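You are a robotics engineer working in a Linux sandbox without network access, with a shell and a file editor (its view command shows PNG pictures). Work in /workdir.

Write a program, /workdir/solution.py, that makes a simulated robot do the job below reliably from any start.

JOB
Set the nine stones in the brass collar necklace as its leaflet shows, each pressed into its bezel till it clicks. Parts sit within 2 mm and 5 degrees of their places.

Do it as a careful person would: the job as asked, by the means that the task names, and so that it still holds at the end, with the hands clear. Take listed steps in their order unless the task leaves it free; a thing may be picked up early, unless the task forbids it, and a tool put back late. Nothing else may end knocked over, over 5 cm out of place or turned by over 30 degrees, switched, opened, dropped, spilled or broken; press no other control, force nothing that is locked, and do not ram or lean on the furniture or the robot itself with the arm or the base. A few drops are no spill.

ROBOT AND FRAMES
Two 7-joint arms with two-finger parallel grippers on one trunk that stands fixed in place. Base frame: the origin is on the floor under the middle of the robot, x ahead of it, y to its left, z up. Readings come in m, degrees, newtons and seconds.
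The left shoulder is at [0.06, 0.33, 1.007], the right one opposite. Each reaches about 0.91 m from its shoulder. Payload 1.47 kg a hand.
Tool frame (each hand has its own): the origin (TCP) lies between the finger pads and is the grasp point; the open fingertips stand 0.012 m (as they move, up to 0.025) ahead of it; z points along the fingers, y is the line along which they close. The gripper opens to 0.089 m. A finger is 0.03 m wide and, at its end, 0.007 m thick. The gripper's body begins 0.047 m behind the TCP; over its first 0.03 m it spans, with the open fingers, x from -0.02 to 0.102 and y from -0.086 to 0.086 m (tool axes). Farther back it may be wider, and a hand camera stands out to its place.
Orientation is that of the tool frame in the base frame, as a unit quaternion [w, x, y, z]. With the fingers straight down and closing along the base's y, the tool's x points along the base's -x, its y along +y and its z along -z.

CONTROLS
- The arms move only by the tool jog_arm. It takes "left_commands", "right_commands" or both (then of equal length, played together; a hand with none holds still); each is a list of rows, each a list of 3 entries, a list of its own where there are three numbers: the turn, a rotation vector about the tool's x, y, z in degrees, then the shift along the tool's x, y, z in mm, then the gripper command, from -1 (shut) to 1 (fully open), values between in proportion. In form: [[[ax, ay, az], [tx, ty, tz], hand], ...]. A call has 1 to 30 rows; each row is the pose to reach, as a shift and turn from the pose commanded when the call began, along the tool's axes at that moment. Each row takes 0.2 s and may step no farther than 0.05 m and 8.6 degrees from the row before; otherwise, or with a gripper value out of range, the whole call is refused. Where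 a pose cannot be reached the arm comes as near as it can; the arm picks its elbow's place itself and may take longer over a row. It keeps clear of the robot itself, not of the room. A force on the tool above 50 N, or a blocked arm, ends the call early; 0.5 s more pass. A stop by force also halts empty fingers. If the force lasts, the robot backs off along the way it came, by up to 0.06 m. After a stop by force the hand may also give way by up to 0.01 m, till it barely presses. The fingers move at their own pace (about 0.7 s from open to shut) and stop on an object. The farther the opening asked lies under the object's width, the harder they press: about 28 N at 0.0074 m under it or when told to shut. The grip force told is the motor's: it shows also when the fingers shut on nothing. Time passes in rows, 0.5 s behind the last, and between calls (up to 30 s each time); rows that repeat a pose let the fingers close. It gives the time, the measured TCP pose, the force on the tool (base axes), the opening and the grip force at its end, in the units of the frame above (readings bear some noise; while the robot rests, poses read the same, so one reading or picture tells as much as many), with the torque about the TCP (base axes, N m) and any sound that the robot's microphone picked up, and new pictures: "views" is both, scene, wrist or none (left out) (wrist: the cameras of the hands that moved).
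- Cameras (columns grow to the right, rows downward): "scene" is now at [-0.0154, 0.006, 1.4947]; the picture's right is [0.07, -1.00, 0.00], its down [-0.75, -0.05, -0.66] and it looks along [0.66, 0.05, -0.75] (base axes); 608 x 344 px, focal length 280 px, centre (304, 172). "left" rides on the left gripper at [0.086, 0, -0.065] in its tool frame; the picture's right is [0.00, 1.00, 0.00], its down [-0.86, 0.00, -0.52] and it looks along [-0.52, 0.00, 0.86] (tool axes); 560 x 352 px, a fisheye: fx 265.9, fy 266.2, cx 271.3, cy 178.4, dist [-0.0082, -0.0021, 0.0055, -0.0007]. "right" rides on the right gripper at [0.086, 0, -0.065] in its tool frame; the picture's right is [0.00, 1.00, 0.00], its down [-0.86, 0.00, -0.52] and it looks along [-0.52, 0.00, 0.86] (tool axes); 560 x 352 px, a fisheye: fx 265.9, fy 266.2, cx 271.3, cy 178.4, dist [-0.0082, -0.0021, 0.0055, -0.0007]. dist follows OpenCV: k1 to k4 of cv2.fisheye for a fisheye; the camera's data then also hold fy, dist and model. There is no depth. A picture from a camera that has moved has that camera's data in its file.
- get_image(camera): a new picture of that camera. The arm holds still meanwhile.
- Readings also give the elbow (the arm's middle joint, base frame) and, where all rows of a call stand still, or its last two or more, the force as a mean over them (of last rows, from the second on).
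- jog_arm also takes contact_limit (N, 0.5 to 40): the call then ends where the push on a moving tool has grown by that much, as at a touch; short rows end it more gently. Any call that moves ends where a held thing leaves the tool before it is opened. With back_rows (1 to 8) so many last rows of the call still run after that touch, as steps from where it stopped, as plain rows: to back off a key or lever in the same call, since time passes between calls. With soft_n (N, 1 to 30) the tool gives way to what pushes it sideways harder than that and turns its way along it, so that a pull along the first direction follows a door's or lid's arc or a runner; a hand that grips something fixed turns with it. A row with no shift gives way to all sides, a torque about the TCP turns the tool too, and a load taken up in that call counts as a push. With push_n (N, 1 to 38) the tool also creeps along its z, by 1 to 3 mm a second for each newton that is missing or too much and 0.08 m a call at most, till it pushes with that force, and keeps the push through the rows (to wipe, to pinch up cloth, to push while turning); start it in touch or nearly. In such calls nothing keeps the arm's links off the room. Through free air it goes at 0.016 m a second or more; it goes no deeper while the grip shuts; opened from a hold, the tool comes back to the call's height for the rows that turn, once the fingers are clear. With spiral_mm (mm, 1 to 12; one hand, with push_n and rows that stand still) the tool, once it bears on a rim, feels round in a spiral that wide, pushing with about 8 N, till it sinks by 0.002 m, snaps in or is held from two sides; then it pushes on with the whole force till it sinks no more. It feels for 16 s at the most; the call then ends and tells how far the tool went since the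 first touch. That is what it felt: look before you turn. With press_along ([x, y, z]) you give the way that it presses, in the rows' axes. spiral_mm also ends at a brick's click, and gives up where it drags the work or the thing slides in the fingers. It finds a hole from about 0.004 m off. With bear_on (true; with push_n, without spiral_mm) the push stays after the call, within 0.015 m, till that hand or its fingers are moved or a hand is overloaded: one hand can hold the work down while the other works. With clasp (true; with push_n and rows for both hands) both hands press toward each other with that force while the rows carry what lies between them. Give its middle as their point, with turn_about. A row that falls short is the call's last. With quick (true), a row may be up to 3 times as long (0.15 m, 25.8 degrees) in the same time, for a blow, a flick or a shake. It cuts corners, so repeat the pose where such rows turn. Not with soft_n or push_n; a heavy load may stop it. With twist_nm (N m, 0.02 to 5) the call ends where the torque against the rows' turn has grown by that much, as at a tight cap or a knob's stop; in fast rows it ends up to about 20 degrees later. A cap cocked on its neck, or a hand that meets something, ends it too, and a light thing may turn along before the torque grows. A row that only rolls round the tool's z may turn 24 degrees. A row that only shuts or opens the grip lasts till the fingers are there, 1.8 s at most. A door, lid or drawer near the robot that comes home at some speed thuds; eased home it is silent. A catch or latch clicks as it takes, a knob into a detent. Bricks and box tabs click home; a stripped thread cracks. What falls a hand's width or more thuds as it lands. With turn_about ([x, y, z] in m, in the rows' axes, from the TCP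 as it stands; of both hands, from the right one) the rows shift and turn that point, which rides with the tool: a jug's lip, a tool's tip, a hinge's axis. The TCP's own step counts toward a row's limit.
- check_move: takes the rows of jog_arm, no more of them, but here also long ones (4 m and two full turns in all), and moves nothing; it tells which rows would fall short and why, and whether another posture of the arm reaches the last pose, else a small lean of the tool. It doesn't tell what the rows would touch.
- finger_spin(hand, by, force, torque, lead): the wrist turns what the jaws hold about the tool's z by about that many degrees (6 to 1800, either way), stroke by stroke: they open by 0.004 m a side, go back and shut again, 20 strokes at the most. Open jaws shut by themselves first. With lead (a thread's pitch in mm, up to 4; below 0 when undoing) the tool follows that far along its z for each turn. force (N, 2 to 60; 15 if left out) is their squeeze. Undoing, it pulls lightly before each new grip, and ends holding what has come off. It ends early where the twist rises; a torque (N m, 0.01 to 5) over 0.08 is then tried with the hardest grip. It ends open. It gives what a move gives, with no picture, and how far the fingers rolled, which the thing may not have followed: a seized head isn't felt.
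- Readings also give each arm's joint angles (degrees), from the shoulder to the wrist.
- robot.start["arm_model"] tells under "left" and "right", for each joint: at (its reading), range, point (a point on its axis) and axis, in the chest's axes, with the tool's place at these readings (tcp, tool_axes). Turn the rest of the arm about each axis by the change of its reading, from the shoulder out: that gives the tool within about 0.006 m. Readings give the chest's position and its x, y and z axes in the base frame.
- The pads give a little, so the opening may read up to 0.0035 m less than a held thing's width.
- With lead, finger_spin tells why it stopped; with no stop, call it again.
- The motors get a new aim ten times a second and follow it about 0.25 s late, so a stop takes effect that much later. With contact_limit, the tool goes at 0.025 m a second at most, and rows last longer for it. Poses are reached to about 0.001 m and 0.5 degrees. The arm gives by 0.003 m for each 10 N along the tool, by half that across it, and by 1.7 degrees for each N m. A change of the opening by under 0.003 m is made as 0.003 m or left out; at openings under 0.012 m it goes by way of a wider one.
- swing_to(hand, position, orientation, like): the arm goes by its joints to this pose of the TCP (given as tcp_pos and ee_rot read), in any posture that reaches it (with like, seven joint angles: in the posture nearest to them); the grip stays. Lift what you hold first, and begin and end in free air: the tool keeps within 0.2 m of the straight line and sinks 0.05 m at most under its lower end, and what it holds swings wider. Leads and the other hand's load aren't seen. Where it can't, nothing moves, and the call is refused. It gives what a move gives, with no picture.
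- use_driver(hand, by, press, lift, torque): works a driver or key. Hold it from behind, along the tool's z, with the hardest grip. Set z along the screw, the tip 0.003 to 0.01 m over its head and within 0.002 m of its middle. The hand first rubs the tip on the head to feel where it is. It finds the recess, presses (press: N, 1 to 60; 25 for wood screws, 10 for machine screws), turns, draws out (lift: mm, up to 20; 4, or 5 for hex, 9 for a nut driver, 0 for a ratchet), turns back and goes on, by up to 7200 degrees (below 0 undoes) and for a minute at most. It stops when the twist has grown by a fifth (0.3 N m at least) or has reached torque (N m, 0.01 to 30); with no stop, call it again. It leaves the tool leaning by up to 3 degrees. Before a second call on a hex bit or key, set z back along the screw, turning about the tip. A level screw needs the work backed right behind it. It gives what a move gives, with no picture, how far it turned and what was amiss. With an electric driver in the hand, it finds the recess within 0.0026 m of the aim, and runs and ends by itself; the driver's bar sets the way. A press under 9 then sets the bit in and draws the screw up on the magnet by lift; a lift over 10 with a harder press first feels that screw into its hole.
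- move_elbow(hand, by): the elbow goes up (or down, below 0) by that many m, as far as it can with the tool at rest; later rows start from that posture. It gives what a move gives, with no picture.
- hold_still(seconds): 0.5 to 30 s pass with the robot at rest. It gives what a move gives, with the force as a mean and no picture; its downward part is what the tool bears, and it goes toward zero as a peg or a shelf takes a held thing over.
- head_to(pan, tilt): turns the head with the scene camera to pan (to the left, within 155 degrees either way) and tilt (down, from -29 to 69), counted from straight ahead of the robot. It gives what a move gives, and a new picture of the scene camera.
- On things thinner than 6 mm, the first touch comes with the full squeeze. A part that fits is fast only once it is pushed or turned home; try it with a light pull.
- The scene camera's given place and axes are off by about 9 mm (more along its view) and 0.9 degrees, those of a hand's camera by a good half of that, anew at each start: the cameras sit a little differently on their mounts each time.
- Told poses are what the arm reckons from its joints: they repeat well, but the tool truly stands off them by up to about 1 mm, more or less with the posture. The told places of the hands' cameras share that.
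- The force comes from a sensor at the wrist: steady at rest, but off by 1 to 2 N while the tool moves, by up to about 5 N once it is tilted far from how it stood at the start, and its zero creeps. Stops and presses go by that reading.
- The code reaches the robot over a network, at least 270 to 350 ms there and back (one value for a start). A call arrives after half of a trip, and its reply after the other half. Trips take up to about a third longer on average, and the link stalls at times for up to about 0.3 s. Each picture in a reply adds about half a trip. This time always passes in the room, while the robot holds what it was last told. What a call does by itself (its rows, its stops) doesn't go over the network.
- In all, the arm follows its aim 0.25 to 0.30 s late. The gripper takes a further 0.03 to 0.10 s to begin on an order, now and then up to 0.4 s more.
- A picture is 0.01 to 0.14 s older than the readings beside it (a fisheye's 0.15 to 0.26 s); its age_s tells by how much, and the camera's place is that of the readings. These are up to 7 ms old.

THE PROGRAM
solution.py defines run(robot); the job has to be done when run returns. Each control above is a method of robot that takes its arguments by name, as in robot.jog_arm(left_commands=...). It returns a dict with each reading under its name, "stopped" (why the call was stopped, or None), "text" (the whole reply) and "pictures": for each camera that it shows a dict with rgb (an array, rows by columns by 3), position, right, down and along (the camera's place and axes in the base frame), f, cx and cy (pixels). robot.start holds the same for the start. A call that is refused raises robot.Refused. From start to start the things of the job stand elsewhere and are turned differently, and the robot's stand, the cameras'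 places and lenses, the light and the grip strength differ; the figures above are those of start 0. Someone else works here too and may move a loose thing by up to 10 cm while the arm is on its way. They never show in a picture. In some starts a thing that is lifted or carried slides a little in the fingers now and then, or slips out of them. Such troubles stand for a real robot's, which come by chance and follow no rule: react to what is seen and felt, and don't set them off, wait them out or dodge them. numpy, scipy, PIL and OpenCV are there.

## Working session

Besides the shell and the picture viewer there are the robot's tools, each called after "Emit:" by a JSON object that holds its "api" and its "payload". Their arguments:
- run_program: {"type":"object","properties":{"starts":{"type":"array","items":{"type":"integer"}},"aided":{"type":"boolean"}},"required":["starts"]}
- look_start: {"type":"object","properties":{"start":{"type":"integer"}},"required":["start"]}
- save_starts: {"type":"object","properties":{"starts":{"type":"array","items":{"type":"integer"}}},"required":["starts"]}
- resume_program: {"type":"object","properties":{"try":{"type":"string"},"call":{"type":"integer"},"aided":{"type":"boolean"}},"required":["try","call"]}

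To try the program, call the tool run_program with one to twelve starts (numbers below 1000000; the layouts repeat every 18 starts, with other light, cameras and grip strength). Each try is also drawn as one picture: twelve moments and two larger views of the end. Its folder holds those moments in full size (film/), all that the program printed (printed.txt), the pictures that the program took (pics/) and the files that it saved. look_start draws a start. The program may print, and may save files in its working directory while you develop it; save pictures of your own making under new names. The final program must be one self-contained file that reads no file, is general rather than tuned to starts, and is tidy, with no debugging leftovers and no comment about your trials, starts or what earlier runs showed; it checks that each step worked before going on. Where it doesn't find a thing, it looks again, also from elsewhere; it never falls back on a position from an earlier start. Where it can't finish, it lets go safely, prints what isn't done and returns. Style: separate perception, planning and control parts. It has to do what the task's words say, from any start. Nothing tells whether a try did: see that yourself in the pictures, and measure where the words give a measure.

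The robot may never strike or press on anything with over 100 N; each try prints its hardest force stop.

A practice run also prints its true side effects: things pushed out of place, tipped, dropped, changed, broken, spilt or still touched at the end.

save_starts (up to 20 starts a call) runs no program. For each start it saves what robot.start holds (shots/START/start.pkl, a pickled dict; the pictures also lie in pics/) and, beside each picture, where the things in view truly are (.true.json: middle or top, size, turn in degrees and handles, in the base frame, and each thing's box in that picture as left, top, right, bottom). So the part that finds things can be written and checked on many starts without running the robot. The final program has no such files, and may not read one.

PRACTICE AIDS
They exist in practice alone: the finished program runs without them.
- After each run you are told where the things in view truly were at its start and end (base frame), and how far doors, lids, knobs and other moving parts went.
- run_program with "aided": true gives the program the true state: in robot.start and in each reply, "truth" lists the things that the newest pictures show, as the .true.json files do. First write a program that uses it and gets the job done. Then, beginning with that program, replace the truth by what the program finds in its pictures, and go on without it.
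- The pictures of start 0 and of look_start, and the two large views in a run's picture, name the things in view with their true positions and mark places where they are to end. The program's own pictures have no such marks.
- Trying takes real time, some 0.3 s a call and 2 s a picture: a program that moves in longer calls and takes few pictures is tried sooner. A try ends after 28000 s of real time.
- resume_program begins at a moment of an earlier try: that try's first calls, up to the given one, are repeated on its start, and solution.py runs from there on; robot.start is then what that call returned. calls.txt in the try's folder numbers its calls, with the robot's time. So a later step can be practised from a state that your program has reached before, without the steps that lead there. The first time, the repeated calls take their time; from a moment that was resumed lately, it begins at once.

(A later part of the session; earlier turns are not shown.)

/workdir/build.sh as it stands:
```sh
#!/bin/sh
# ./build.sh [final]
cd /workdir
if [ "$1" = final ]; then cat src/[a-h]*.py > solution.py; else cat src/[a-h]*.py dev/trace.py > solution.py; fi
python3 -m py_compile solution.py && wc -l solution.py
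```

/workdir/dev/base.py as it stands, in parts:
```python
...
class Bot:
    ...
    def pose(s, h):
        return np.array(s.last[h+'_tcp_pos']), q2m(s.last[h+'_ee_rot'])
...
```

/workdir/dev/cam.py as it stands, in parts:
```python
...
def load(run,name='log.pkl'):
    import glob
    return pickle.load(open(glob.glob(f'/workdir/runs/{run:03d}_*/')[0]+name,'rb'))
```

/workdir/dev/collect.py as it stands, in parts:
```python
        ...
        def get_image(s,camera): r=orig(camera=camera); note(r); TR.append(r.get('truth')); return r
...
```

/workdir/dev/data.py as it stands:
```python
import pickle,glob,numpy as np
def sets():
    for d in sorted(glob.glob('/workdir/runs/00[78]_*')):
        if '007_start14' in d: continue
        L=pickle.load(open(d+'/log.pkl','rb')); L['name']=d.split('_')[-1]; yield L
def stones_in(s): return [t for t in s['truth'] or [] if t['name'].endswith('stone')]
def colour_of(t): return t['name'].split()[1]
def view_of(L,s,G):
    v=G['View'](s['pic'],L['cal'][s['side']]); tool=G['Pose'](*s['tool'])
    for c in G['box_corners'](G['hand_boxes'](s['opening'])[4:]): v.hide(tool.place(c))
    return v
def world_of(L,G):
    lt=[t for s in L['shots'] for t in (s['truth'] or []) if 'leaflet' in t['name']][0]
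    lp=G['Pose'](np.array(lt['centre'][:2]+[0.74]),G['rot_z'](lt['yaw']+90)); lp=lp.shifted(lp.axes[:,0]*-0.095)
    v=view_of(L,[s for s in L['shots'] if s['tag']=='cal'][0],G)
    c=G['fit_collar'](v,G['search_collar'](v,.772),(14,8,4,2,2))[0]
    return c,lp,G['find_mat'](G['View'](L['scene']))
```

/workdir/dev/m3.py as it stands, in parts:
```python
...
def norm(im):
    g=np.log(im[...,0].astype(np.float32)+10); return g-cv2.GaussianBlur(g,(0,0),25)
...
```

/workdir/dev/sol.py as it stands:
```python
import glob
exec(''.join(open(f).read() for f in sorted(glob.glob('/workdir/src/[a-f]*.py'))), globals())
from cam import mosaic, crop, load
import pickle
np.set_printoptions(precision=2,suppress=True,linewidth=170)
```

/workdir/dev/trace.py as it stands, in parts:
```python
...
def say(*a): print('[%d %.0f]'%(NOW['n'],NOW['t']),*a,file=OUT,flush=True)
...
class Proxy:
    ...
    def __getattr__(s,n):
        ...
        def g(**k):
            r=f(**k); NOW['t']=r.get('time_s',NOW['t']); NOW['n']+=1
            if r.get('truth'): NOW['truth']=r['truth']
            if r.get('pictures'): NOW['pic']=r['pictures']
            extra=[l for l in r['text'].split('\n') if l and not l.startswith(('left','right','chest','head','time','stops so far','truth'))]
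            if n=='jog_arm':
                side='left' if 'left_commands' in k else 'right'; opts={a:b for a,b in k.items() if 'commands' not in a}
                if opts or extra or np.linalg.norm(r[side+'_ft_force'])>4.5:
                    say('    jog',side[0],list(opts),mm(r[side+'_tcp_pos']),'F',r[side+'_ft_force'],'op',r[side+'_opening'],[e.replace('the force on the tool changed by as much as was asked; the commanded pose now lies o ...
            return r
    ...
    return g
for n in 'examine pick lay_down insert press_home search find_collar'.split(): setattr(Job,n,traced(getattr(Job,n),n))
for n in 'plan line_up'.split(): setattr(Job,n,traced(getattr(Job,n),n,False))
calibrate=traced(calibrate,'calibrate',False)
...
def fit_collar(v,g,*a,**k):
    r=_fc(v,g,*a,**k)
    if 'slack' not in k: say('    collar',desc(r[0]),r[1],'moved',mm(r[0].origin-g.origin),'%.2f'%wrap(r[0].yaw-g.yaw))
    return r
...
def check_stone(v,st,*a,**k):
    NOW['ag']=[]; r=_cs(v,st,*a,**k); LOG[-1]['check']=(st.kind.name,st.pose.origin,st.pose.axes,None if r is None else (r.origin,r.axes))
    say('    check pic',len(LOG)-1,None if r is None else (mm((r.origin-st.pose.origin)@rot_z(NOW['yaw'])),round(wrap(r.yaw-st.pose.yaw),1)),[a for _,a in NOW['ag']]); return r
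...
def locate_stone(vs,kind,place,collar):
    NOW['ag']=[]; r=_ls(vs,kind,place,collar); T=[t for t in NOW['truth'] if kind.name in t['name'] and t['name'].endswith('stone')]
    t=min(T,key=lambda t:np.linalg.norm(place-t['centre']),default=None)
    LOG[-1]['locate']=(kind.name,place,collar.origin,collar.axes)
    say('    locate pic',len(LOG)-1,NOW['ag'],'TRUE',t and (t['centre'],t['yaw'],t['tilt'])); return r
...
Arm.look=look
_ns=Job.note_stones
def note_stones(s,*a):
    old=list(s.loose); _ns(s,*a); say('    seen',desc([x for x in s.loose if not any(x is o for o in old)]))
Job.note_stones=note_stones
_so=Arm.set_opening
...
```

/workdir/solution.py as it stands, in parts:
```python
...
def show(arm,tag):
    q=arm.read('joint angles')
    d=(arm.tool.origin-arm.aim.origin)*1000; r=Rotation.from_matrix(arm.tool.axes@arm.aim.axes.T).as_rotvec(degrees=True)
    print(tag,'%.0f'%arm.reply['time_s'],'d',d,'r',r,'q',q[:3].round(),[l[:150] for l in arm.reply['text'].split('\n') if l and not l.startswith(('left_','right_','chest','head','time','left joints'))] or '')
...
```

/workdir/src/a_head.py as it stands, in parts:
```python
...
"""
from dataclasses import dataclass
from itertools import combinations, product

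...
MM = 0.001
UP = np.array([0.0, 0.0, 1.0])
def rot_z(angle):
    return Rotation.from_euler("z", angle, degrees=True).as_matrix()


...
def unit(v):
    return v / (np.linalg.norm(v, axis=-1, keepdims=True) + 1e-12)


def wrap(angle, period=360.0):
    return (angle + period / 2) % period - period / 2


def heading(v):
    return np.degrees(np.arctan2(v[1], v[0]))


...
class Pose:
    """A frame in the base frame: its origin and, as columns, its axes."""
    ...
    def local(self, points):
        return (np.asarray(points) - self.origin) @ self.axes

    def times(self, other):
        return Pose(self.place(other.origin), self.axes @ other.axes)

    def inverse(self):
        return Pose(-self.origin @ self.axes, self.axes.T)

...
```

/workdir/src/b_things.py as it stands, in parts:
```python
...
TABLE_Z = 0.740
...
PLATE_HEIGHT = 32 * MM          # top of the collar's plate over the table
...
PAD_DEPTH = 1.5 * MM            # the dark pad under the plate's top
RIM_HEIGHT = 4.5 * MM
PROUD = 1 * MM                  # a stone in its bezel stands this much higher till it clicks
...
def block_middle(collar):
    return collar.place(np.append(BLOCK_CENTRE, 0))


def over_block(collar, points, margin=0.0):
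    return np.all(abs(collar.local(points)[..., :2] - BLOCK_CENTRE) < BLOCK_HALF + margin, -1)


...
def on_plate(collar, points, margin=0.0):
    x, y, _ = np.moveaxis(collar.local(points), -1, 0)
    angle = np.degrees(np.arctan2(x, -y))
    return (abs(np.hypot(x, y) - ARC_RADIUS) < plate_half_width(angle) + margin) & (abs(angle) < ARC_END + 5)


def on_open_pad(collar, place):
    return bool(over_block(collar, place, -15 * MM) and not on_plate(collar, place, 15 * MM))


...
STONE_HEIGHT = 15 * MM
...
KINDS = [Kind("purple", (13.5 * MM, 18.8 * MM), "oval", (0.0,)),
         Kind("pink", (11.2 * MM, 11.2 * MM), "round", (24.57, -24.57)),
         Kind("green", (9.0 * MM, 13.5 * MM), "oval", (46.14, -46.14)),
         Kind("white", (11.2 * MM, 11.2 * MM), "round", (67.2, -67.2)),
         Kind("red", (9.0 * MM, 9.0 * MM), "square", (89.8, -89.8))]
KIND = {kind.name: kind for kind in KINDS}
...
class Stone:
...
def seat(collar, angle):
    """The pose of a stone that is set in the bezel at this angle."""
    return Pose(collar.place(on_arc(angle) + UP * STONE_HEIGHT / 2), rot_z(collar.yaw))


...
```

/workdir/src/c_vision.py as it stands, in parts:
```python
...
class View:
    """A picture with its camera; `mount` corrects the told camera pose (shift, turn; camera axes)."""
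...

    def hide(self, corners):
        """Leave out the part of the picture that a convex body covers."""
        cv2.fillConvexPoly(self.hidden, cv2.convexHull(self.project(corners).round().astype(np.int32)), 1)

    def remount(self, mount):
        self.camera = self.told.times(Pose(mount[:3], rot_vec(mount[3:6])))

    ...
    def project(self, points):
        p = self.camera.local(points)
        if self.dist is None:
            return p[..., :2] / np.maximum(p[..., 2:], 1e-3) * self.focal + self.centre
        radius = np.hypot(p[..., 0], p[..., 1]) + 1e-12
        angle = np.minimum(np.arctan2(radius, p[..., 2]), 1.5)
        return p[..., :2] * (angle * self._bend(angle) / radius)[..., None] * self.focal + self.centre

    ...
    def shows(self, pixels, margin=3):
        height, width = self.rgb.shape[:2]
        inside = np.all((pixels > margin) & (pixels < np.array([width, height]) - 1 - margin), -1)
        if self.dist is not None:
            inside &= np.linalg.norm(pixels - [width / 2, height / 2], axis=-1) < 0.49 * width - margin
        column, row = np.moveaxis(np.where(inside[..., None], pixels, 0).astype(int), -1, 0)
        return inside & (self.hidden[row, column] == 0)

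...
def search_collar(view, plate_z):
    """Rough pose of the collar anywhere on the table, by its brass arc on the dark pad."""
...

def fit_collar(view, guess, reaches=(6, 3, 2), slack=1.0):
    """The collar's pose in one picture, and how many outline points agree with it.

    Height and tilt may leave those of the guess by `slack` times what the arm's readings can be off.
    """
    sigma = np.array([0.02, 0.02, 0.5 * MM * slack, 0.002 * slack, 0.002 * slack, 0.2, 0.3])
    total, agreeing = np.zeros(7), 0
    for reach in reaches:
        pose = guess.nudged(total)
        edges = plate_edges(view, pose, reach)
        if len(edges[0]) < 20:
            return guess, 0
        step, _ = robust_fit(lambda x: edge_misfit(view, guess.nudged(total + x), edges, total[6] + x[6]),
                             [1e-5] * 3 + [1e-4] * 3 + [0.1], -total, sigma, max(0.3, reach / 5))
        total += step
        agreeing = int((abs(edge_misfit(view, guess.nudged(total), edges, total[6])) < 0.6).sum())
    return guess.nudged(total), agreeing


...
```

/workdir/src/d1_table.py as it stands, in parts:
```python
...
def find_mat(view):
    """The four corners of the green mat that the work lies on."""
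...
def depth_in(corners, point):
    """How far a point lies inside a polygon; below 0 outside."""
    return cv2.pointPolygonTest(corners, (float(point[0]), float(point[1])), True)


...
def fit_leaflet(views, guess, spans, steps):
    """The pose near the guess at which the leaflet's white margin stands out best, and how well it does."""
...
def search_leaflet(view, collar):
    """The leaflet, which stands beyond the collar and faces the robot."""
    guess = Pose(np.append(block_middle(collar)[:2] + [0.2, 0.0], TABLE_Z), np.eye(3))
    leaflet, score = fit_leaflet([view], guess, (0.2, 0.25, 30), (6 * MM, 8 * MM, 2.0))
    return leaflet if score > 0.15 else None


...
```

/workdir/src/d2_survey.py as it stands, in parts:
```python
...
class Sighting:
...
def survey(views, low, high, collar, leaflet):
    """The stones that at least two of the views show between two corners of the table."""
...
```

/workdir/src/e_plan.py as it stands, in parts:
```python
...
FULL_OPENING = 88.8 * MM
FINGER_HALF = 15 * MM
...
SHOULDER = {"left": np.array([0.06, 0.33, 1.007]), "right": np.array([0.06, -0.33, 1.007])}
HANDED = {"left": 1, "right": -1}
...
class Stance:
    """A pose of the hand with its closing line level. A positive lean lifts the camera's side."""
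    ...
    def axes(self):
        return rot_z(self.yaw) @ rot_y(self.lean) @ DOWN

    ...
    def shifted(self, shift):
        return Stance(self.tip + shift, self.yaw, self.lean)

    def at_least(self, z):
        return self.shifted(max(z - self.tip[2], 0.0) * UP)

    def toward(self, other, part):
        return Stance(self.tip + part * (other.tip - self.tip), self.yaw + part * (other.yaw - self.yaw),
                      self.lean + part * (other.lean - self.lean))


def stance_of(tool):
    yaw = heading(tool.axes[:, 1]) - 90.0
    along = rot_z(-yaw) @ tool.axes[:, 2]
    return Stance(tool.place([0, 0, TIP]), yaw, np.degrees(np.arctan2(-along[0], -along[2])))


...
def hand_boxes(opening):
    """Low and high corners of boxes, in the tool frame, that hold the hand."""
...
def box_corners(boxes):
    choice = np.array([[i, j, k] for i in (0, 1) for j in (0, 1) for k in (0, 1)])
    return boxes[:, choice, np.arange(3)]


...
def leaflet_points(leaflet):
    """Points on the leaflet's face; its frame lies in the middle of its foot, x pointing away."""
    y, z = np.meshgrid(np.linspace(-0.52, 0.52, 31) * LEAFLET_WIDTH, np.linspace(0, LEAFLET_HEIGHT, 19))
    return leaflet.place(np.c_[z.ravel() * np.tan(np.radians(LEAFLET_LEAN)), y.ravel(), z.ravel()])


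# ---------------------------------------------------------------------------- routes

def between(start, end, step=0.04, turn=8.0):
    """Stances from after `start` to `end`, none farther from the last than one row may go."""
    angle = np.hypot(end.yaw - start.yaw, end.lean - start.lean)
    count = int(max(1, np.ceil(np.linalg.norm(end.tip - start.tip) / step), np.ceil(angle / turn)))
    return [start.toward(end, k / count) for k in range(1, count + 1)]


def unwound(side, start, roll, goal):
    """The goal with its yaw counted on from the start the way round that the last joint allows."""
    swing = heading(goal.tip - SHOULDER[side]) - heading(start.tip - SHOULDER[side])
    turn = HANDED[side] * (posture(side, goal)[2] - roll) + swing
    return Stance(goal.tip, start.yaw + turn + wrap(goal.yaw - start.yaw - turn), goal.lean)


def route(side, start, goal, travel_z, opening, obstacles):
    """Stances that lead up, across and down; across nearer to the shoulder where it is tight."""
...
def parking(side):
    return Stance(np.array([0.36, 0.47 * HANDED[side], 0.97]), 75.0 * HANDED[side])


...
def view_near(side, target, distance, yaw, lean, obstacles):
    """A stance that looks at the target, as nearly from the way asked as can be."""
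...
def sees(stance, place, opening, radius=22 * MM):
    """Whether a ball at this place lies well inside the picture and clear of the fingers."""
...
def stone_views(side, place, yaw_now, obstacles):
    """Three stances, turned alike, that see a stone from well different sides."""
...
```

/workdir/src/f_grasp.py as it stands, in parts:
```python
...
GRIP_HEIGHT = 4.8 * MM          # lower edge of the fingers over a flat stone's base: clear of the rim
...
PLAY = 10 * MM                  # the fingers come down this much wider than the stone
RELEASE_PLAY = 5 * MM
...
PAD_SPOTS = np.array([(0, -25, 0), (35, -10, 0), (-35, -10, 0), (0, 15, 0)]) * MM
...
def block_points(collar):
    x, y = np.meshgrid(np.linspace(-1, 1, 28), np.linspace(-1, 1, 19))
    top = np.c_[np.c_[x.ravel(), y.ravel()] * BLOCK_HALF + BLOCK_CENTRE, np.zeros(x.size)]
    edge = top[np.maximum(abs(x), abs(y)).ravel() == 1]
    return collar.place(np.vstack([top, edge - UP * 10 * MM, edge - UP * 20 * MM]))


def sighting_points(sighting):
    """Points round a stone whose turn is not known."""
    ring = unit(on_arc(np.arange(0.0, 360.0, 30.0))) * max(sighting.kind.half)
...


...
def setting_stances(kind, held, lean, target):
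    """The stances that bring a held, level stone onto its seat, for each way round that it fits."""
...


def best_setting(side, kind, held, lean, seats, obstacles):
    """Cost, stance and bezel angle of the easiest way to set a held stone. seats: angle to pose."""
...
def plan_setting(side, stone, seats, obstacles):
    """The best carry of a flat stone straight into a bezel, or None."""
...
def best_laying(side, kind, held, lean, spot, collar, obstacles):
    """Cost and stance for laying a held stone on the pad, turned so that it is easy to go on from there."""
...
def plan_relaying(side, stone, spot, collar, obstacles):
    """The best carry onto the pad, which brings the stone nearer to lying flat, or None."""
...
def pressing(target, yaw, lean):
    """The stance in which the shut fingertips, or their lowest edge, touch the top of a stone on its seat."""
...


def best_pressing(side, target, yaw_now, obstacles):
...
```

```bash
cd /workdir && cat runs/012_start1/printed.txt
```

```text
A 3 d [ 0.4 -0.1  0.2] r [-0.2  0.1  0. ] q [ 26.  10. -23.] 
up 4 d [-0.4 -0.4  0.2] r [-0.1  0.1 -0.2] q [ 26.   8. -24.] 
dn 6 d [ 0.1 -0.3 -0.4] r [-0.2  0.1 -0.2] q [ 26.  10. -23.] 
up 7 d [ 0.3 -0.1  0.2] r [-0.1  0.1 -0.2] q [ 26.   9. -23.] 
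dn 8 d [-0.3 -0.3  0.3] r [-0.1  0.1 -0.2] q [ 25.  10. -23.] 
up 10 d [ 0.1 -0.3 -0.1] r [-0.1  0.1 -0.2] q [ 25.   9. -23.] 
dn 11 d [-0.5  0.  -0.3] r [-0.2  0.1 -0.2] q [ 25.  10. -22.] 
still 13 d [-0.4  0.  -0.2] r [-0.1  0.1 -0.2] q [ 25.  10. -22.] 
grip 15 d [-0.4  0.  -0.2] r [-0.1  0.1 -0.2] q [ 25.  10. -22.] 
far 18 d [-97.6 -24.6   0.7] r [-0.1 -0.1 -0.2] q [  1.  69. -18.] ['left hand out of reach, approached as far as the arm can: row 6 (row 6: the arm is stretched; short by 0.018 m and 0.0 degrees)']
back 21 d [ 0.5 -0.2  0.2] r [ 0.   0.2 -0. ] q [ 21.  15. -26.] 
null swing 22 d [ 0.  -0.1 -0.1] r [0. 0. 0.] q [ 21.  15. -26.] 
B 29 d [0.1 0.2 0.4] r [-0.2 -0.1  0.2] q [ 58.  34. -44.] 
elbow dn 30 d [-0.6 -0.8 -0.1] r [-0.2 -0.1 -0.1] q [ 74.  54. -74.] 
still 32 d [-0.3  0.2  0.3] r [-0.2 -0.1  0. ] q [ 74.  54. -74.] 
elbow up 34 d [0.1 0.6 0.1] r [0.  0.2 0. ] q [ 37.  28. -17.] ['left hand out of reach, approached as far as the arm can: row 1']
still 35 d [0.1 0.4 0.2] r [-0.1  0.1  0. ] q [ 37.  28. -17.] 
swing 37 d [0.6 0.5 0.1] r [-0.1  0.1  0. ] q [25. 27. -2.] 
still 38 d [0.4 0.2 0. ] r [-0.1  0.1  0. ] q [25. 27. -2.] 
park 46 d [-0.6 -0.2 -0.1] r [-0.2 -0.1  0.2] q [ 14. -35. -32.] 
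swing 48 d [-0.1 -0.1  0. ] r [-0.2 -0.1  0.2] q [-10. -29. -13.] 
C 50 d [ 0.1 -0.3  0.2] r [0.3 0.  0.3] q [ -1.   4. -12.] 
[449.9 419.8 740.1]
touch 56 d [-0.1 -0.3  0. ] r [0.3 0.  0.3] q [ -2.  10. -10.] ["stopped in row 22 (left hand): the force on the tool changed by as much as was asked; the commanded pose now lies on the row's line, as far along as t"]
up 57 d [-0.2  0.7  0.1] r [0.3 0.  0.3] q [ -2.   7. -11.] 
up 58 d [0.  0.6 0.1] r [0.3 0.  0.3] q [ -2.   4. -11.] 
up 59 d [-0.1  0.3 -0. ] r [0.3 0.  0.3] q [ -2.   1. -11.] 
```

```bash
cd /workdir && cat > dev/q4.py <<'E'
from sol import *
import json,os
for s in range(18):
    d='/workdir/shots/%d/'%s
    T={}
    for f in glob.glob(d+'pics/*.true.json'):
        j=json.load(open(f)); j=j if isinstance(j,list) else j.get('things',j)
        for t in j: T[t['name']+str(t.get('centre'))]=t
    st=pickle.load(open(d+'start.pkl','rb')); mat=find_mat(View(st['pictures']['scene']))
    oth=[t for t in T.values() if not any(w in t['name'] for w in ('stone','leaflet','collar'))]
    stn=[t for t in T.values() if t['name'].endswith('stone')]
    near=sorted([(round(depth_in(mat,t['centre'])*1000),t['name'],round((t['centre'][2]+t['size'][2]/2-.74)*1000),round(max(t['size'][:2])*1000)) for t in oth],reverse=True)[:3]
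    print(s,'stone depth',min(round(depth_in(mat,t['centre'])*1000) for t in stn),near, 'tallest',max([(round((t['centre'][2]+t['size'][2]/2-.74)*1000),t['name'],round(depth_in(mat,t['centre'])*1000)) for t in oth],default=None))
E
cd dev && python3 q4.py
```

```text
0 stone depth 78 [] tallest None
1 stone depth 108 [] tallest None
2 stone depth 75 [] tallest None
3 stone depth 93 [(-94, 'crank handle', 38, 61)] tallest (38, 'crank handle', -94)
4 stone depth 77 [] tallest None
5 stone depth 91 [] tallest None
6 stone depth 72 [] tallest None
7 stone depth 82 [] tallest None
8 stone depth 100 [(-65, 'spindle cap', 14, 22), (-94, 'crank handle', 38, 61), (-125, 'empty yellow core', 62, 27)] tallest (62, 'empty yellow core', -125)
9 stone depth 74 [] tallest None
10 stone depth 91 [] tallest None
11 stone depth 72 [] tallest None
12 stone depth 97 [(-75, 'crank handle', 38, 61)] tallest (38, 'crank handle', -75)
13 stone depth 69 [(-36, 'spindle cap', 14, 22), (-66, 'crank handle', 38, 61)] tallest (38, 'crank handle', -66)
14 stone depth 76 [] tallest None
15 stone depth 86 [] tallest None
16 stone depth 77 [] tallest None
17 stone depth 71 [] tallest None
```

View /workdir/start0/pics/000_scene.png

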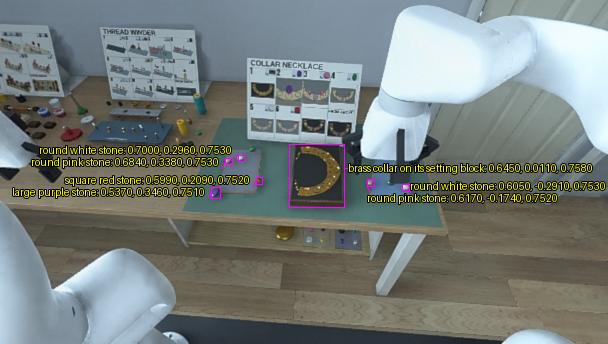

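```bash
cd /workdir && python3 - <<'E'
import re
def sub(path,old,new,cnt=1):
    s=open(path).read(); assert old in s,(path,old); open(path,'w').write(s.replace(old,new,cnt))
sub('src/b_things.py','(24.57, -24.57)','(24.5, -24.5)')
sub('src/b_things.py','(46.14, -46.14)','(46.1, -46.1)')
sub('src/b_things.py','(67.2, -67.2)','(67.0, -67.0)')
sub('src/b_things.py','(89.8, -89.8)','(88.0, -88.0)')
sub('src/a_head.py','from dataclasses import dataclass\n','from contextlib import suppress\nfrom copy import copy\nfrom dataclasses import dataclass\n')
sub('src/c_vision.py','''    def hide(self, corners):
        """Leave out the part of the picture that a convex body covers."""
        cv2.fillConvexPoly(self.hidden, cv2.convexHull(self.project(corners).round().astype(np.int32)), 1)
''','''    def without(self, bodies):
        """The same view, less the parts of the picture that these convex bodies cover."""
        view = copy(self)
        view.hidden = self.hidden.copy()
        for corners in bodies:
            cv2.fillConvexPoly(view.hidden, cv2.convexHull(self.project(corners).round().astype(np.int32)), 1)
        return view
''')
sub('src/c_vision.py','def fit_collar(view, guess, reaches=(6, 3, 2), slack=1.0):','def fit_collar(view, guess, reaches, slack=1.0, turn=0.2):')
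sub('src/c_vision.py','''    Height and tilt may leave those of the guess by `slack` times what the arm's readings can be off.
''','''    Height and tilt may leave those of the guess by `slack` times what the arm's readings can be off,
    and the yaw by about `turn` radians.
''')
sub('src/c_vision.py','0.002 * slack, 0.2, 0.3])','0.002 * slack, turn, 0.3])')
sub('src/e_plan.py','''# ---------------------------------------------------------------------------- routes
''','''def fence_points(mat):
    """Points along the bench on both sides of the mat, where other things may stand."""
    low, high = mat.min(0), mat.max(0)
    return np.array(list(product(np.arange(low[0], high[0], 0.015), (low[1] - 0.07, high[1] + 0.07),
                                 (TABLE_Z + 0.05, TABLE_Z + 0.065))))


# ---------------------------------------------------------------------------- routes
''')
sub('dev/data.py','''    for c in G['box_corners'](G['hand_boxes'](s['opening'])[4:]): v.hide(tool.place(c))
    return v''','''    return v.without(tool.place(G['box_corners'](G['hand_boxes'](s['opening'])[4:])))''')
E
cat > src/g_control.py <<'E'
# ======================================================================================
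# Control
# ======================================================================================

TOUCH = 4.0                     # newtons
PRESS_FORCES = (5, 10, 16, 22, 28, 34, 40, 45, 47)
STIFFNESS = 1.7 / MM            # of the arm, downward (N/m)
SIDE_GIVE = 0.25 * MM           # of the arm, sideways (m/N)
TOUCHED = "as much as was asked"


class Trouble(Exception):
    """A step did not work; the job looks again and goes on from what it sees."""


class Arm:
    """One arm with its gripper and its camera."""

    def __init__(self, robot, side):
        self.robot, self.side = robot, side
        self.reply = robot.start
        self.aim = self.tool                # the pose that the arm is told to hold
        self.adrift = False                 # that pose is known only from a reading
        self.grip = 1.0
        self.mount = np.zeros(6)
        self.clicks = 0

    def read(self, name):
        return np.array(self.reply[f"{self.side}_{name}"], float)

    @property
    def tool(self):
        w, x, y, z = self.read("ee_rot")
        return Pose(self.read("tcp_pos"), Rotation.from_quat([x, y, z, w]).as_matrix())

    @property
    def stance(self):
        return stance_of(self.tool)

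    @property
    def opening(self):
        return float(self.read("opening"))

    @property
    def holding(self):
        return self.grip == -1.0 and self.opening > 9 * MM

    @property
    def parked(self):
        return np.linalg.norm(self.stance.tip - parking(self.side).tip) < 0.02

    def call(self, control, **arguments):
        """One call that moves the arm; gives the reason if it was stopped."""
        try:
            self.reply = control(**arguments)
        except self.robot.Refused as refusal:
            raise Trouble(f"a move was refused: {refusal}") from refusal
        self.clicks += any(line.startswith("heard") and ("snap" in line or "click" in line)
                           for line in self.reply["text"].splitlines())
        return self.reply["stopped"]

    def jog(self, poses, **options):
        rows = [[Rotation.from_matrix(self.aim.axes.T @ pose.axes).as_rotvec(degrees=True).tolist(),
                 (self.aim.local(pose.origin) / MM).tolist(), self.grip] for pose in poses]
        stopped = self.call(self.robot.jog_arm, **{f"{self.side}_commands": rows}, **options)
        if stopped and TOUCHED in stopped:
            line = unit(poses[-1].origin - self.aim.origin)
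            self.aim = Pose(self.aim.origin + line * (line @ (self.tool.origin - self.aim.origin)), poses[-1].axes)
        elif stopped or "push_n" in options or "out of reach" in self.reply["text"]:
            self.aim, self.adrift = self.tool, True
        else:
            self.aim = poses[-1]
        return stopped

    def follow(self, stances):
        poses = [stance.tool for stance in stances + stances[-1:]]
        for first in range(0, len(poses), 25):
            stopped = self.jog(poses[first:first + 25])
            if stopped:
                raise Trouble(stopped)
        self.confirm(stances[-1])

    def confirm(self, stance):
        if np.linalg.norm(self.stance.tip - stance.tip) > 5 * MM or abs(self.tool.axes - stance.axes).max() > 0.05:
            self.aim, self.adrift = self.tool, True
            raise Trouble(f"the {self.side} arm fell short")

    def beside(self, goal):
        """The goal with its yaw counted the short way round from the present one."""
        yaw = stance_of(self.aim).yaw
        return Stance(goal.tip, yaw + wrap(goal.yaw - yaw), goal.lean)

    def move(self, goal):
        self.follow(between(stance_of(self.aim), self.beside(goal), 20 * MM))

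    def rise(self, z):
        if stance_of(self.aim).tip[2] < z - 2 * MM:
            self.move(stance_of(self.aim).at_least(z))

    def straighten(self):
        """In free air: bring the elbow, which wanders off as the hand turns, back up, and fix the aim anew."""
        if abs(self.read("joint angles")[2]) > 30:
            self.adrift |= bool(self.call(self.robot.move_elbow, hand=self.side, by=0.3))
        joints = self.read("joint angles")
        if 30 < abs(joints[2]) < (181 if self.parked else 75):
            joints[:3] = wrap(joints[0] + joints[2]), joints[1] * np.cos(np.radians(joints[2])), 0.0
        elif not self.adrift:
            return
        x, y, z, w = Rotation.from_matrix(self.aim.axes).as_quat().tolist()
        with suppress(Trouble):
            self.adrift = bool(self.call(self.robot.swing_to, hand=self.side, position=self.aim.origin.tolist(),
                                         orientation=[w, x, y, z], like=joints.tolist()))
        if self.adrift:
            self.aim = self.tool

    def travel(self, goal, travel_z, obstacles):
        start = stance_of(self.aim)
        goal = unwound(self.side, start, self.read("joint angles")[6], goal)
        self.follow(route(self.side, start, goal, travel_z, self.opening, obstacles))

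    def feel(self, goal, slow):
        """Go straight to the goal, slowly for the last part; says whether a touch ended the move."""
        goal = self.beside(goal)
        for _ in range(4):
            start, before = stance_of(self.aim), self.tool.origin
            distance = np.linalg.norm(goal.tip - start.tip)
            brake = start.toward(goal, max(1 - slow / max(distance, 1e-6), 0))
            stances = between(start, brake, max(5 * MM, distance / 14)) \
                + between(brake, goal, max(1.3 * MM, slow / 13))
            stopped = self.jog([stance.tool for stance in stances + [goal]], contact_limit=TOUCH)
            if not stopped:
                self.confirm(goal)
                return False
            if TOUCHED not in stopped:
                raise Trouble(stopped)
            if np.linalg.norm(self.tool.origin - before) < 0.8 * MM:
                break
        return True

    def set_opening(self, opening):
        """An opening of 0 shuts the fingers with their full force."""
        grip = float(np.clip(2 * opening / FULL_OPENING - 1, -1, 1))
        if grip != self.grip:
            self.grip = grip
            self.jog([self.aim] * 3)

    def spiral(self):
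        """From a touch on a rim, feel round for the hole."""
        self.jog([self.aim] * 3, push_n=8, spiral_mm=3, press_along=(-UP @ self.aim.axes).tolist())

    def press(self):
        """Push straight down from a touch, harder step by step, till it clicks; then ease off."""
        clicks, start, rest, force = self.clicks, self.aim, self.read("ft_force"), np.zeros(3)
        slack = self.aim.origin - self.tool.origin
        for goal in PRESS_FORCES:
            stretch = self.aim.origin - self.tool.origin - slack + SIDE_GIVE * force * [1, 1, 0]
            if force[2] > 0.45 * goal:
                stretch *= goal / force[2]
            else:
                stretch -= UP * (goal - force[2]) / STIFFNESS
            step = self.tool.origin + slack + stretch - self.aim.origin
            step *= min(1.0, 6 * MM / np.linalg.norm(step))
            if self.jog([self.aim.shifted(step * part) for part in (0.33, 0.67, 1, 1, 1)]):
                return
            force = self.read("ft_force") - rest
            if self.clicks > clicks:
                break
        self.jog([start, start.shifted(UP * 5 * MM)])

    def fingers(self):
        """The corners of the boxes that hold the fingers, in the base frame."""
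        return self.tool.place(box_corners(hand_boxes(self.opening)[4:]))

    def look(self):
        return View(self.robot.get_image(camera=self.side)["pictures"][self.side], self.mount)


E
cat > src/h_job.py <<'E'
# ======================================================================================
# The job
# ======================================================================================

TRAVEL_Z = TABLE_Z + PLATE_HEIGHT + STONE_HEIGHT + 21 * MM      # fingertips; a held stone clears set ones
LOOKOUT_Z = TABLE_Z + 0.1
# Where a hand looks over its half of the table from: aim (from the middle, outward), yaw and lean.
OVERVIEWS = (((0.0, 0.31), 70, 20), ((0.04, 0.22), 40, 15), ((0.1, 0.06), 5, -5), ((-0.06, 0.06), 30, 10))
CALIBRATION_TURNS = ((40, -10), (100, 20), (160, -10), (210, 25), (260, 0))
ATTEMPTS = 16                   # for each stone
SEARCHES = 8                    # of half the table, till a stone counts as lost


def clear_of_table(stance):
    return stance.at_least(TRAVEL_Z + FINGER_HALF * abs(np.sin(np.radians(stance.lean))))


@dataclass
class Load:
    """A stone in the hand."""
    kind: Kind
    held: Pose                  # in the tool frame
    carry: Carry


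class Table:
    """What the robot knows of the things on the table."""

    def __init__(self, collar, leaflet, mat):
        self.collar, self.leaflet, self.mat = collar, leaflet, mat
        self.middle = np.append(block_middle(collar)[:2], TABLE_Z)
        self.loose = []             # sightings of stones that are not set
        self.done = []              # kind and bezel angle of the stones that are
        self.setbacks = []          # places where work on a stone went wrong
        self.bumps = []             # places where a finger met something

    def seats(self, kind):
        return {angle: seat(self.collar, angle) for angle in kind.bezel_angles if (kind, angle) not in self.done}

    def furniture(self):
        return np.vstack([leaflet_points(self.leaflet), block_points(self.collar)])

    def obstacles(self):
        return np.vstack([self.furniture()] + self.bumps + [sighting_points(sighting) for sighting in self.loose]
                         + [seat(self.collar, angle).place(kind.points[::3]) for kind, angle in self.done])

    def pad_spot(self):
        spots = self.collar.place(PAD_SPOTS - UP * PAD_DEPTH)
        return max(spots, key=lambda spot: min([60 * MM] + [np.linalg.norm(s.place - spot) for s in self.loose]))

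    def bezel_under(self, stone):
        """The angle of the free bezel that the stone lies in, or None."""
        for angle, target in self.seats(stone.kind).items():
            if stone.pose.tilt < 12 and np.linalg.norm(stone.pose.origin - target.origin - UP * PROUD) < 2.5 * MM:
                return angle
        return None

    def setbacks_at(self, place):
        return sum(np.linalg.norm(place - other) < 12 * MM for other in self.setbacks)

    def candidate(self, kind, searches):
        """The likeliest loose stone of this kind; doubtful ones count only after some vain searches."""
        def merit(sighting):
            return min(sighting.strength, 0.25) + 0.01 * sighting.strength - 0.1 * self.setbacks_at(sighting.place) \
                + 0.02 * over_block(self.collar, sighting.place) + min(depth_in(self.mat, sighting.place), 0)

        border = -15 * MM if searches < 4 else -0.12
        return max((s for s in self.loose if s.kind is kind and depth_in(self.mat, s.place) > border
                    and self.setbacks_at(s.place) <= searches), default=None, key=merit)

    def note_stones(self, views, low, high):
        """Replace what is known of the loose stones between two corners by what the views show."""
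        def inside(place):
            return np.all(place[:2] > low[:2]) and np.all(place[:2] < high[:2])

        taken = [seat(self.collar, angle).origin for _, angle in self.done]
        seen = [s for s in survey(views, low - 30 * MM, high + 30 * MM, self.collar, self.leaflet)
                if inside(s.place) and all(np.linalg.norm(s.place - place) > 14 * MM for place in taken)]
        self.loose = [s for s in self.loose if not inside(s.place)] + seen

    def note_half(self, side, views):
        low, high = self.mat.min(0) - 0.12, self.mat.max(0) + 0.12
        (low if side == "left" else high)[1] = self.middle[1] - HANDED[side] * 0.04
        self.note_stones(views, low, high)

    def note_leaflet(self, views):
        leaflet, score = fit_leaflet(views, self.leaflet, (0.045, 0.045, 5), (3 * MM, 3 * MM, 1.0))
        if score < 0.25:
            leaflet, score = fit_leaflet(views, self.leaflet, (0.12, 0.12, 20), (5 * MM, 6 * MM, 2.0))
        if score > 0.25:
            self.leaflet = leaflet

    def level_collar(self):
        return Pose(np.append(self.collar.origin[:2], TABLE_Z + PLATE_HEIGHT), rot_z(self.collar.yaw))

    def confirm_collar(self, view):
        """Says whether the view shows the collar where it was, and if so takes its place from this view."""
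        collar, agreeing = fit_collar(view, self.level_collar(), (6, 3, 2, 2), turn=0.001)
        if agreeing < 45 or np.linalg.norm(collar.origin - self.collar.origin) > 3 * MM:
            return False
        self.collar = Pose(collar.origin, rot_z(collar.yaw))
        return True

    def note_collar(self, view):
        """Says whether the view shows the collar anywhere, and well enough to take its pose from."""
        guesses = [self.level_collar(), search_collar(view, TABLE_Z + PLATE_HEIGHT)]
        collar, agreeing = max((fit_collar(view, guess, (14, 8, 4, 2, 2)) for guess in guesses if guess),
                               key=lambda fit: fit[1])
        shift = np.linalg.norm(block_middle(collar) - block_middle(self.collar))
        if agreeing >= 50:
            self.collar = Pose(collar.origin, rot_z(collar.yaw))
        return agreeing >= 100 and shift < 30 * MM


class Job:
    """The steps that the robot takes. One arm works at a time; the other waits aside."""

    def __init__(self, robot):
        self.robot = robot
        self.arms = {side: Arm(robot, side) for side in HANDED}
        self.arm = self.arms["right"]
        self.table = None
        self.load = None
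        self.doubt = False          # stones may lie elsewhere than they were seen
        self.unclicked = None       # the bezel in which a stone was pressed without a click

    # ------------------------------------------------------------------------ getting about

    def sides(self):
        """The side of the working arm, then the other."""
        return sorted(HANDED, key=lambda side: side != self.arm.side)

    def travel(self, goal, travel_z=TRAVEL_Z):
        if goal is None:
            raise Trouble(f"the {self.arm.side} hand has no way there")
        self.arm.rise(TRAVEL_Z)
        self.arm.straighten()
        self.arm.travel(goal, travel_z, leaflet_points(self.table.leaflet))

    def take_turn(self, side):
        if side != self.arm.side:
            self.park()
        self.arm = self.arms[side]

    def park(self):
        if not self.arm.parked:
            self.travel(parking(self.arm.side), LOOKOUT_Z)

    # ------------------------------------------------------------------------ looking

    def look(self):
        """A view from the working hand, less its fingers and what they hold."""
        return self.unobstructed(self.arm.look())

    def unobstructed(self, view):
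        stones = [self.arm.tool.times(self.load.held).place(1.15 * self.load.kind.points)] if self.load else []
        return view.without(list(self.arm.fingers()) + stones)

    def look_from(self, target, distance, yaw, lean):
        self.travel(view_near(self.arm.side, target, distance, yaw, lean, self.table.furniture()), TRAVEL_Z + 20 * MM)
        return self.look()

    def look_at_table(self):
        """Find the collar, the mat and the leaflet with the head's camera."""
        for arm in self.arms.values():
            arm.travel(parking(arm.side), parking(arm.side).tip[2], np.zeros((0, 3)))
        for pan, tilt in ((0, 50), (12, 42), (-12, 42), (0, 60)):
            view = View(self.robot.head_to(pan=pan, tilt=tilt)["pictures"]["scene"])
            collar, mat = search_collar(view, TABLE_Z + PLATE_HEIGHT), find_mat(view)
            leaflet = collar and search_leaflet(view, collar)
            if leaflet and mat is not None:
                return Table(collar, leaflet, mat)
        raise Trouble("the collar and its leaflet are not in sight")

    def overview(self, turn=0):
        """Views of the working arm's half of the table, from other places with each turn."""
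        handed = HANDED[self.arm.side]
        shift = rot_z(130.0 * turn)[:2, 0] * 0.07 * min(turn, 1)
        views = [self.look_from(self.table.middle + np.append((aim + shift) * [1, handed], 0), 0.36, yaw * handed, lean)
                 for aim, yaw, lean in OVERVIEWS]
        self.table.note_leaflet(views)
        return views

    def find_collar(self):
        for distance, turn in ((0.22, 0), (0.22, 0), (0.34, 0), (0.24, 60), (0.4, -60), (0.24, -60)):
            view = self.look_from(block_middle(self.table.collar), distance, self.arm.stance.yaw + turn, 10.0)
            if self.table.note_collar(view):
                return
        raise Trouble("the collar is not in sight")

    def calibrate_camera(self):
        """Work out how the hand's camera sits, from views round the collar."""
        arm, table = self.arm, self.table
        best = (np.inf, arm.mount, table.collar)
        for attempt in range(5):
            middle = block_middle(table.collar)
            facing = heading(middle - SHOULDER[arm.side]) + 7.0 * attempt
            views = [self.look_from(middle, 0.215, facing + turn * HANDED[arm.side], lean)
                     for turn, lean in CALIBRATION_TURNS]
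            rough = search_collar(views[-1], TABLE_Z + PLATE_HEIGHT) or table.collar
            mount, table.collar, worst = calibrate(views, rough)
            best = min(best, (worst, mount, table.collar), key=lambda result: result[0])
            if best[0] < (1.5 + attempt) * MM:
                arm.mount = best[1]
                return
        raise Trouble(f"the {arm.side} camera's views of the collar do not agree")

    def get_to_know(self, side):
        """Calibrate the camera of this side, and see what lies on its half of the table."""
        self.take_turn(side)
        views = self.overview()
        self.calibrate_camera()
        for view in views:
            view.remount(self.arm.mount)
        self.table.note_leaflet(views)
        self.table.note_half(side, views)

    def get_bearings(self):
        self.table = table = self.look_at_table()
        for side in self.sides():
            for attempts_left in (2, 1, 0):
                try:
                    self.get_to_know(side)
                    break
                except Trouble:
                    if not attempts_left:
                        raise
        offset = (block_middle(table.collar) - table.middle)[:2]
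        if np.linalg.norm(offset) < 25 * MM:                # by this much the head's camera was off
            table.mat = (table.mat + offset).astype(np.float32)

    def find(self, kind):
        """A loose stone of this kind; looks over the table again till one shows. None if none does."""
        sides = self.sides()
        for searches in range(SEARCHES):
            sighting = None if self.doubt else self.table.candidate(kind, searches)
            if sighting:
                return sighting
            self.take_turn(sides[searches % 2])
            views = self.overview(searches // 2)
            if not any(self.table.confirm_collar(view) for view in views[::-1]):
                self.find_collar()
            self.table.note_half(self.arm.side, views)
            self.doubt = False
        return self.table.candidate(kind, np.inf)

    def close_views(self, place):
        """Views of a place from close by, with the nearer hand; from other sides after each setback there."""
        setbacks = self.table.setbacks_at(place)
        obstacles = np.vstack([self.table.furniture(), fence_points(self.table.mat)])
        for side in sorted(HANDED, key=lambda side: np.linalg.norm(place - SHOULDER[side]) - 0.06 * (side == self.arm.side)):
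            stances = stone_views(side, place, self.arms[side].stance.yaw + 100.0 * setbacks, obstacles)
            if stances:
                break
        else:
            raise Trouble("neither hand can look there")
        self.take_turn(side)
        self.arm.rise(TRAVEL_Z)
        self.arm.set_opening(FULL_OPENING)
        self.travel(stances[0])
        views = [self.look()]
        for stance in stances[1:]:
            self.arm.move(stance)
            views.append(self.look())
        return views

    def examine(self, sighting):
        """The stone that was sighted, with its pose; it is taken off the list of loose ones."""
        table, kind, place = self.table, sighting.kind, sighting.place
        views = self.close_views(place)
        if over_block(table.collar, place, 10 * MM) and not any(table.confirm_collar(view) for view in views):
            self.find_collar()
        table.note_stones(views, place - 60 * MM, place + 60 * MM)
        near = [s for s in table.loose if s.kind is kind and np.linalg.norm(s.place - place) < 15 * MM]
        table.loose = [s for s in table.loose if s not in near]
        stone = locate_stone(views, kind, near[0].place if near else place, table.collar)
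        if stone is None:
            raise Trouble(f"no {kind.name} stone lies where one was seen")
        return stone

    # ------------------------------------------------------------------------ handling

    def plan(self, stone, by_pad):
        """Straight into a bezel if that can be done and is wanted, else by way of the pad."""
        table, obstacles, carries = self.table, self.table.obstacles(), []
        for side in self.sides() if stone.flat and not by_pad else ():
            carries.append(plan_setting(side, stone, table.seats(stone.kind), obstacles))
            if carries[-1] and carries[-1].cost < 6:
                return carries[-1]
        for side in () if any(carries) and on_open_pad(table.collar, stone.pose.origin) else self.sides():
            carries.append(plan_relaying(side, stone, table.pad_spot(), table.collar, obstacles))
            if carries[-1] and carries[-1].cost < 12:
                break
        if not any(carries):
            raise Trouble(f"neither hand can take the {stone.kind.name} stone where it lies")
        return min(filter(None, carries), key=lambda carry: carry.cost + 8 * (not carry.into_bezel))

    def come_down(self, stance, slow):
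        """Lower the open fingers to a stance, or nearly."""
        arm = self.arm
        if arm.feel(stance, slow):
            if arm.stance.tip[2] > stance.tip[2] + 2.5 * MM:
                self.table.bumps.append(arm.fingers()[:2].mean(1) - UP * 10 * MM)
                raise Trouble("something is in the way of the fingers")
            arm.move(stance_of(arm.aim).shifted(UP * 0.5 * MM))

    def pick(self, stone, carry):
        """Take the stone and lift it; says whether it came, or is fast in a bezel."""
        self.take_turn(carry.side)
        arm, stance, name = self.arm, carry.pick, stone.kind.name
        width = stone.width(stance.axes[:, 1])
        arm.rise(TRAVEL_Z)
        arm.set_opening(width + PLAY)
        self.travel(clear_of_table(stance))
        self.come_down(stance.shifted(UP * 18 * MM), slow=0.0)
        seen = check_stone(arm.look(), stone)
        if seen is None or np.linalg.norm(seen.origin - stone.pose.origin) > 3 * MM:
            raise Trouble(f"the {name} stone has moved")
        self.come_down(stance.shifted(seen.origin - stone.pose.origin), slow=18 * MM)
        held = arm.tool.inverse().times(seen)
        arm.set_opening(0.0)
        if not arm.holding or (stone.flat and abs(arm.opening - width) > 4 * MM):
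            arm.set_opening(width + PLAY)
            raise Trouble(f"the fingers missed the {name} stone")
        self.load = Load(stone.kind, Pose(held.origin * [1, 0, 1], held.axes) if stone.flat else held, carry)
        if on_plate(self.table.collar, seen.origin) and arm.feel(stance_of(arm.aim).shifted(UP * 8 * MM), slow=8 * MM):
            self.let_go(RELEASE_PLAY)
            return False
        arm.rise(TRAVEL_Z)
        return True

    def let_go(self, play):
        """Open the fingers a little and lift them clear; the stone is a loose one again."""
        arm, load = self.arm, self.load
        self.table.loose.append(Sighting(load.kind, arm.tool.place(load.held.origin), 1.0))
        self.load = None
        arm.set_opening(arm.opening + play)
        arm.rise(TRAVEL_Z)

    def lower_and_let_go(self, stance):
        if not self.arm.feel(stance.shifted(-UP * 8 * MM), slow=15 * MM) or not self.arm.holding:
            raise Trouble(f"the {self.load.kind.name} stone did not come to rest")
        self.let_go(PLAY)

    def lay_down(self):
        """Lay the held stone on the pad."""
        load, table = self.load, self.table
        for _ in range(4):
            _, stance = best_laying(self.arm.side, load.kind, load.held, load.carry.put.lean, table.pad_spot(),
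                                    table.collar, table.obstacles())
            self.travel(stance and clear_of_table(stance))
            if table.confirm_collar(self.look()):
                self.lower_and_let_go(stance)
                return
            self.find_collar()
        raise Trouble("the collar does not stay in one place")

    def put_back(self):
        self.travel(clear_of_table(self.load.carry.pick))
        self.lower_and_let_go(self.load.carry.pick)

    def put_down_here(self):
        stance = stance_of(self.arm.aim)
        self.lower_and_let_go(stance.shifted(UP * (TABLE_Z + GRIP_HEIGHT - stance.tip[2])))

    def line_up(self):
        """Hold the stone over a bezel and look at both; gives the stance down in the bezel and its angle, or None."""
        arm, load, table = self.arm, self.load, self.table
        lean = load.carry.put.lean
        for _ in range(4):
            _, stance, angle = best_setting(arm.side, load.kind, load.held, lean, table.seats(load.kind), table.obstacles())
            if stance is None:
                return None
            self.travel(stance.at_least(TRAVEL_Z))
            view = arm.look()
            if not table.confirm_collar(self.unobstructed(view)):
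                self.find_collar()
                continue
            expected = arm.tool.times(load.held)
            seen = check_stone(view, Stone(load.kind, expected)) or expected
            if np.linalg.norm(seen.origin - expected.origin) > 2.5 * MM or abs(wrap(seen.yaw - expected.yaw)) > 10:
                return None
            options = setting_stances(load.kind, arm.tool.inverse().times(seen), lean, seat(table.collar, angle))
            return min(options, key=lambda option: abs(wrap(option.yaw - stance.yaw))), angle
        return None

    def insert(self):
        """Bring the held stone down into a bezel and let go; gives the bezel's angle, or None."""
        arm = self.arm
        for _ in range(2):
            lined_up = self.line_up()
            if lined_up is None:
                return None
            stance, angle = lined_up
            arm.move(stance.at_least(TRAVEL_Z))
            touched = arm.feel(stance.shifted(-UP * 3 * MM), slow=11 * MM)
            if touched and PROUD + 1.5 * MM < arm.stance.tip[2] - stance.tip[2] < RIM_HEIGHT + 3 * MM:
                arm.spiral()
            if touched and arm.holding and abs(arm.stance.tip[2] - stance.tip[2] - PROUD) < 1.5 * MM:
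                self.let_go(RELEASE_PLAY)
                return angle
            arm.rise(TRAVEL_Z)
            if not arm.holding:
                raise Trouble(f"the {self.load.kind.name} stone slipped out of the fingers")
            self.find_collar()
        return None

    def press_home(self, kind, angle):
        """Press the stone that lies in this bezel with the shut fingertips till it clicks."""
        arm, table = self.arm, self.table
        arm.rise(TRAVEL_Z)
        arm.set_opening(0.0)
        for _ in range(3):
            stance = best_pressing(arm.side, seat(table.collar, angle), arm.stance.yaw, table.furniture())
            self.travel(stance and stance.at_least(TRAVEL_Z))
            if table.confirm_collar(self.look()):
                break
            self.find_collar()
        else:
            raise Trouble("the collar does not stay in one place")
        stance, clicks = pressing(seat(table.collar, angle), stance.yaw, stance.lean), arm.clicks
        if not arm.feel(stance.shifted(-UP * 4 * MM), slow=9 * MM) or abs(arm.stance.tip[2] - stance.tip[2]) > 2.5 * MM:
            raise Trouble(f"the {kind.name} stone is not down in its bezel")
        if arm.clicks == clicks:
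            arm.press()
        if arm.clicks == clicks:
            self.unclicked = angle
            raise Trouble(f"the {kind.name} stone did not click")
        self.note_set(kind, angle)
        arm.rise(TRAVEL_Z)

    def note_set(self, kind, angle):
        table = self.table
        table.done.append((kind, angle))
        table.loose = [s for s in table.loose if np.linalg.norm(s.place - seat(table.collar, angle).origin) > 14 * MM]
        table.bumps = []

    def work_on(self, sighting):
        """Set the sighted stone, or bring it a step nearer to that."""
        stone = self.examine(sighting)
        angle = self.table.bezel_under(stone)
        suspect = angle is not None and angle == self.unclicked
        if angle is None or suspect:
            carry = self.plan(stone, by_pad=suspect)
            if not self.pick(stone, carry):
                if not suspect:
                    raise Trouble(f"the {stone.kind.name} stone is stuck")
                self.note_set(stone.kind, angle)
                return
            self.unclicked = None
            angle = self.insert() if carry.into_bezel else None
        if angle is None:
            self.lay_down()
        else:
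            self.press_home(stone.kind, angle)

    def recover(self):
        """Put down what the hand holds and lift it clear."""
        self.doubt = True
        for put_down in (self.lay_down, self.put_back, self.put_down_here):
            if self.load and self.arm.holding:
                with suppress(Trouble):
                    put_down()
        self.load = None
        with suppress(Trouble):
            self.arm.rise(TRAVEL_Z)

    def set_stone(self, kind):
        """Set one more stone of this kind; says whether that was done."""
        count = len(self.table.done)
        for _ in range(ATTEMPTS):
            sighting = None
            try:
                sighting = self.find(kind)
                if sighting is None:
                    break
                self.work_on(sighting)
            except Trouble as trouble:
                print(f"Trying again: {trouble}.")
                self.table.setbacks += [sighting.place] if sighting else []
                self.recover()
            if len(self.table.done) > count:
                return True
        return False

    def stand_clear(self):
        self.recover()
        with suppress(Trouble):
            self.park()


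def run(robot):
    job = Job(robot)
    try:
        job.get_bearings()
    except Trouble as trouble:
        print(f"Not done, no stone is set: {trouble}.")
        return
    try:
        unset = [kind.name for kind in KINDS for _ in kind.bezel_angles if not job.set_stone(kind)]
    finally:
        job.stand_clear()
    print(f"Not done, these stones are not set: {', '.join(unset)}." if unset else "All nine stones are set.")
E
python3 - <<'E'
def sub(path,old,new,cnt=1):
    s=open(path).read(); assert old in s,(path,old); open(path,'w').write(s.replace(old,new,cnt))
p='/workdir/dev/trace.py'
sub(p,"for n in 'examine pick lay_down insert press_home search find_collar'.split()","for n in 'examine pick lay_down insert press_home overview find_collar put_back put_down_here'.split()")
sub(p,"_ns=Job.note_stones","_ns=Table.note_stones"); sub(p,"Job.note_stones=note_stones","Table.note_stones=note_stones")
sub(p,"            if n=='jog_arm':","""            if n in('move_elbow','swing_to'): say('    ',n,k['hand'][0],np.round(NOW.get('q',{}).get(k['hand'],[0])[:3]),'->',np.round(r[k['hand']+'_joint angles'][:3]),r['stopped'] or '')
            if 'left_joint angles' in r: NOW['q']={h:r[h+'_joint angles'] for h in('left','right')}
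            if n=='jog_arm':""")
sub(p,"if opts or extra or np.linalg","if any('reach' in e for e in extra): say('    q',r[side+'_joint angles'])\n                if 'push_n' in opts or extra or np.linalg")
E
./build.sh
```

```text
2012 solution.py
```

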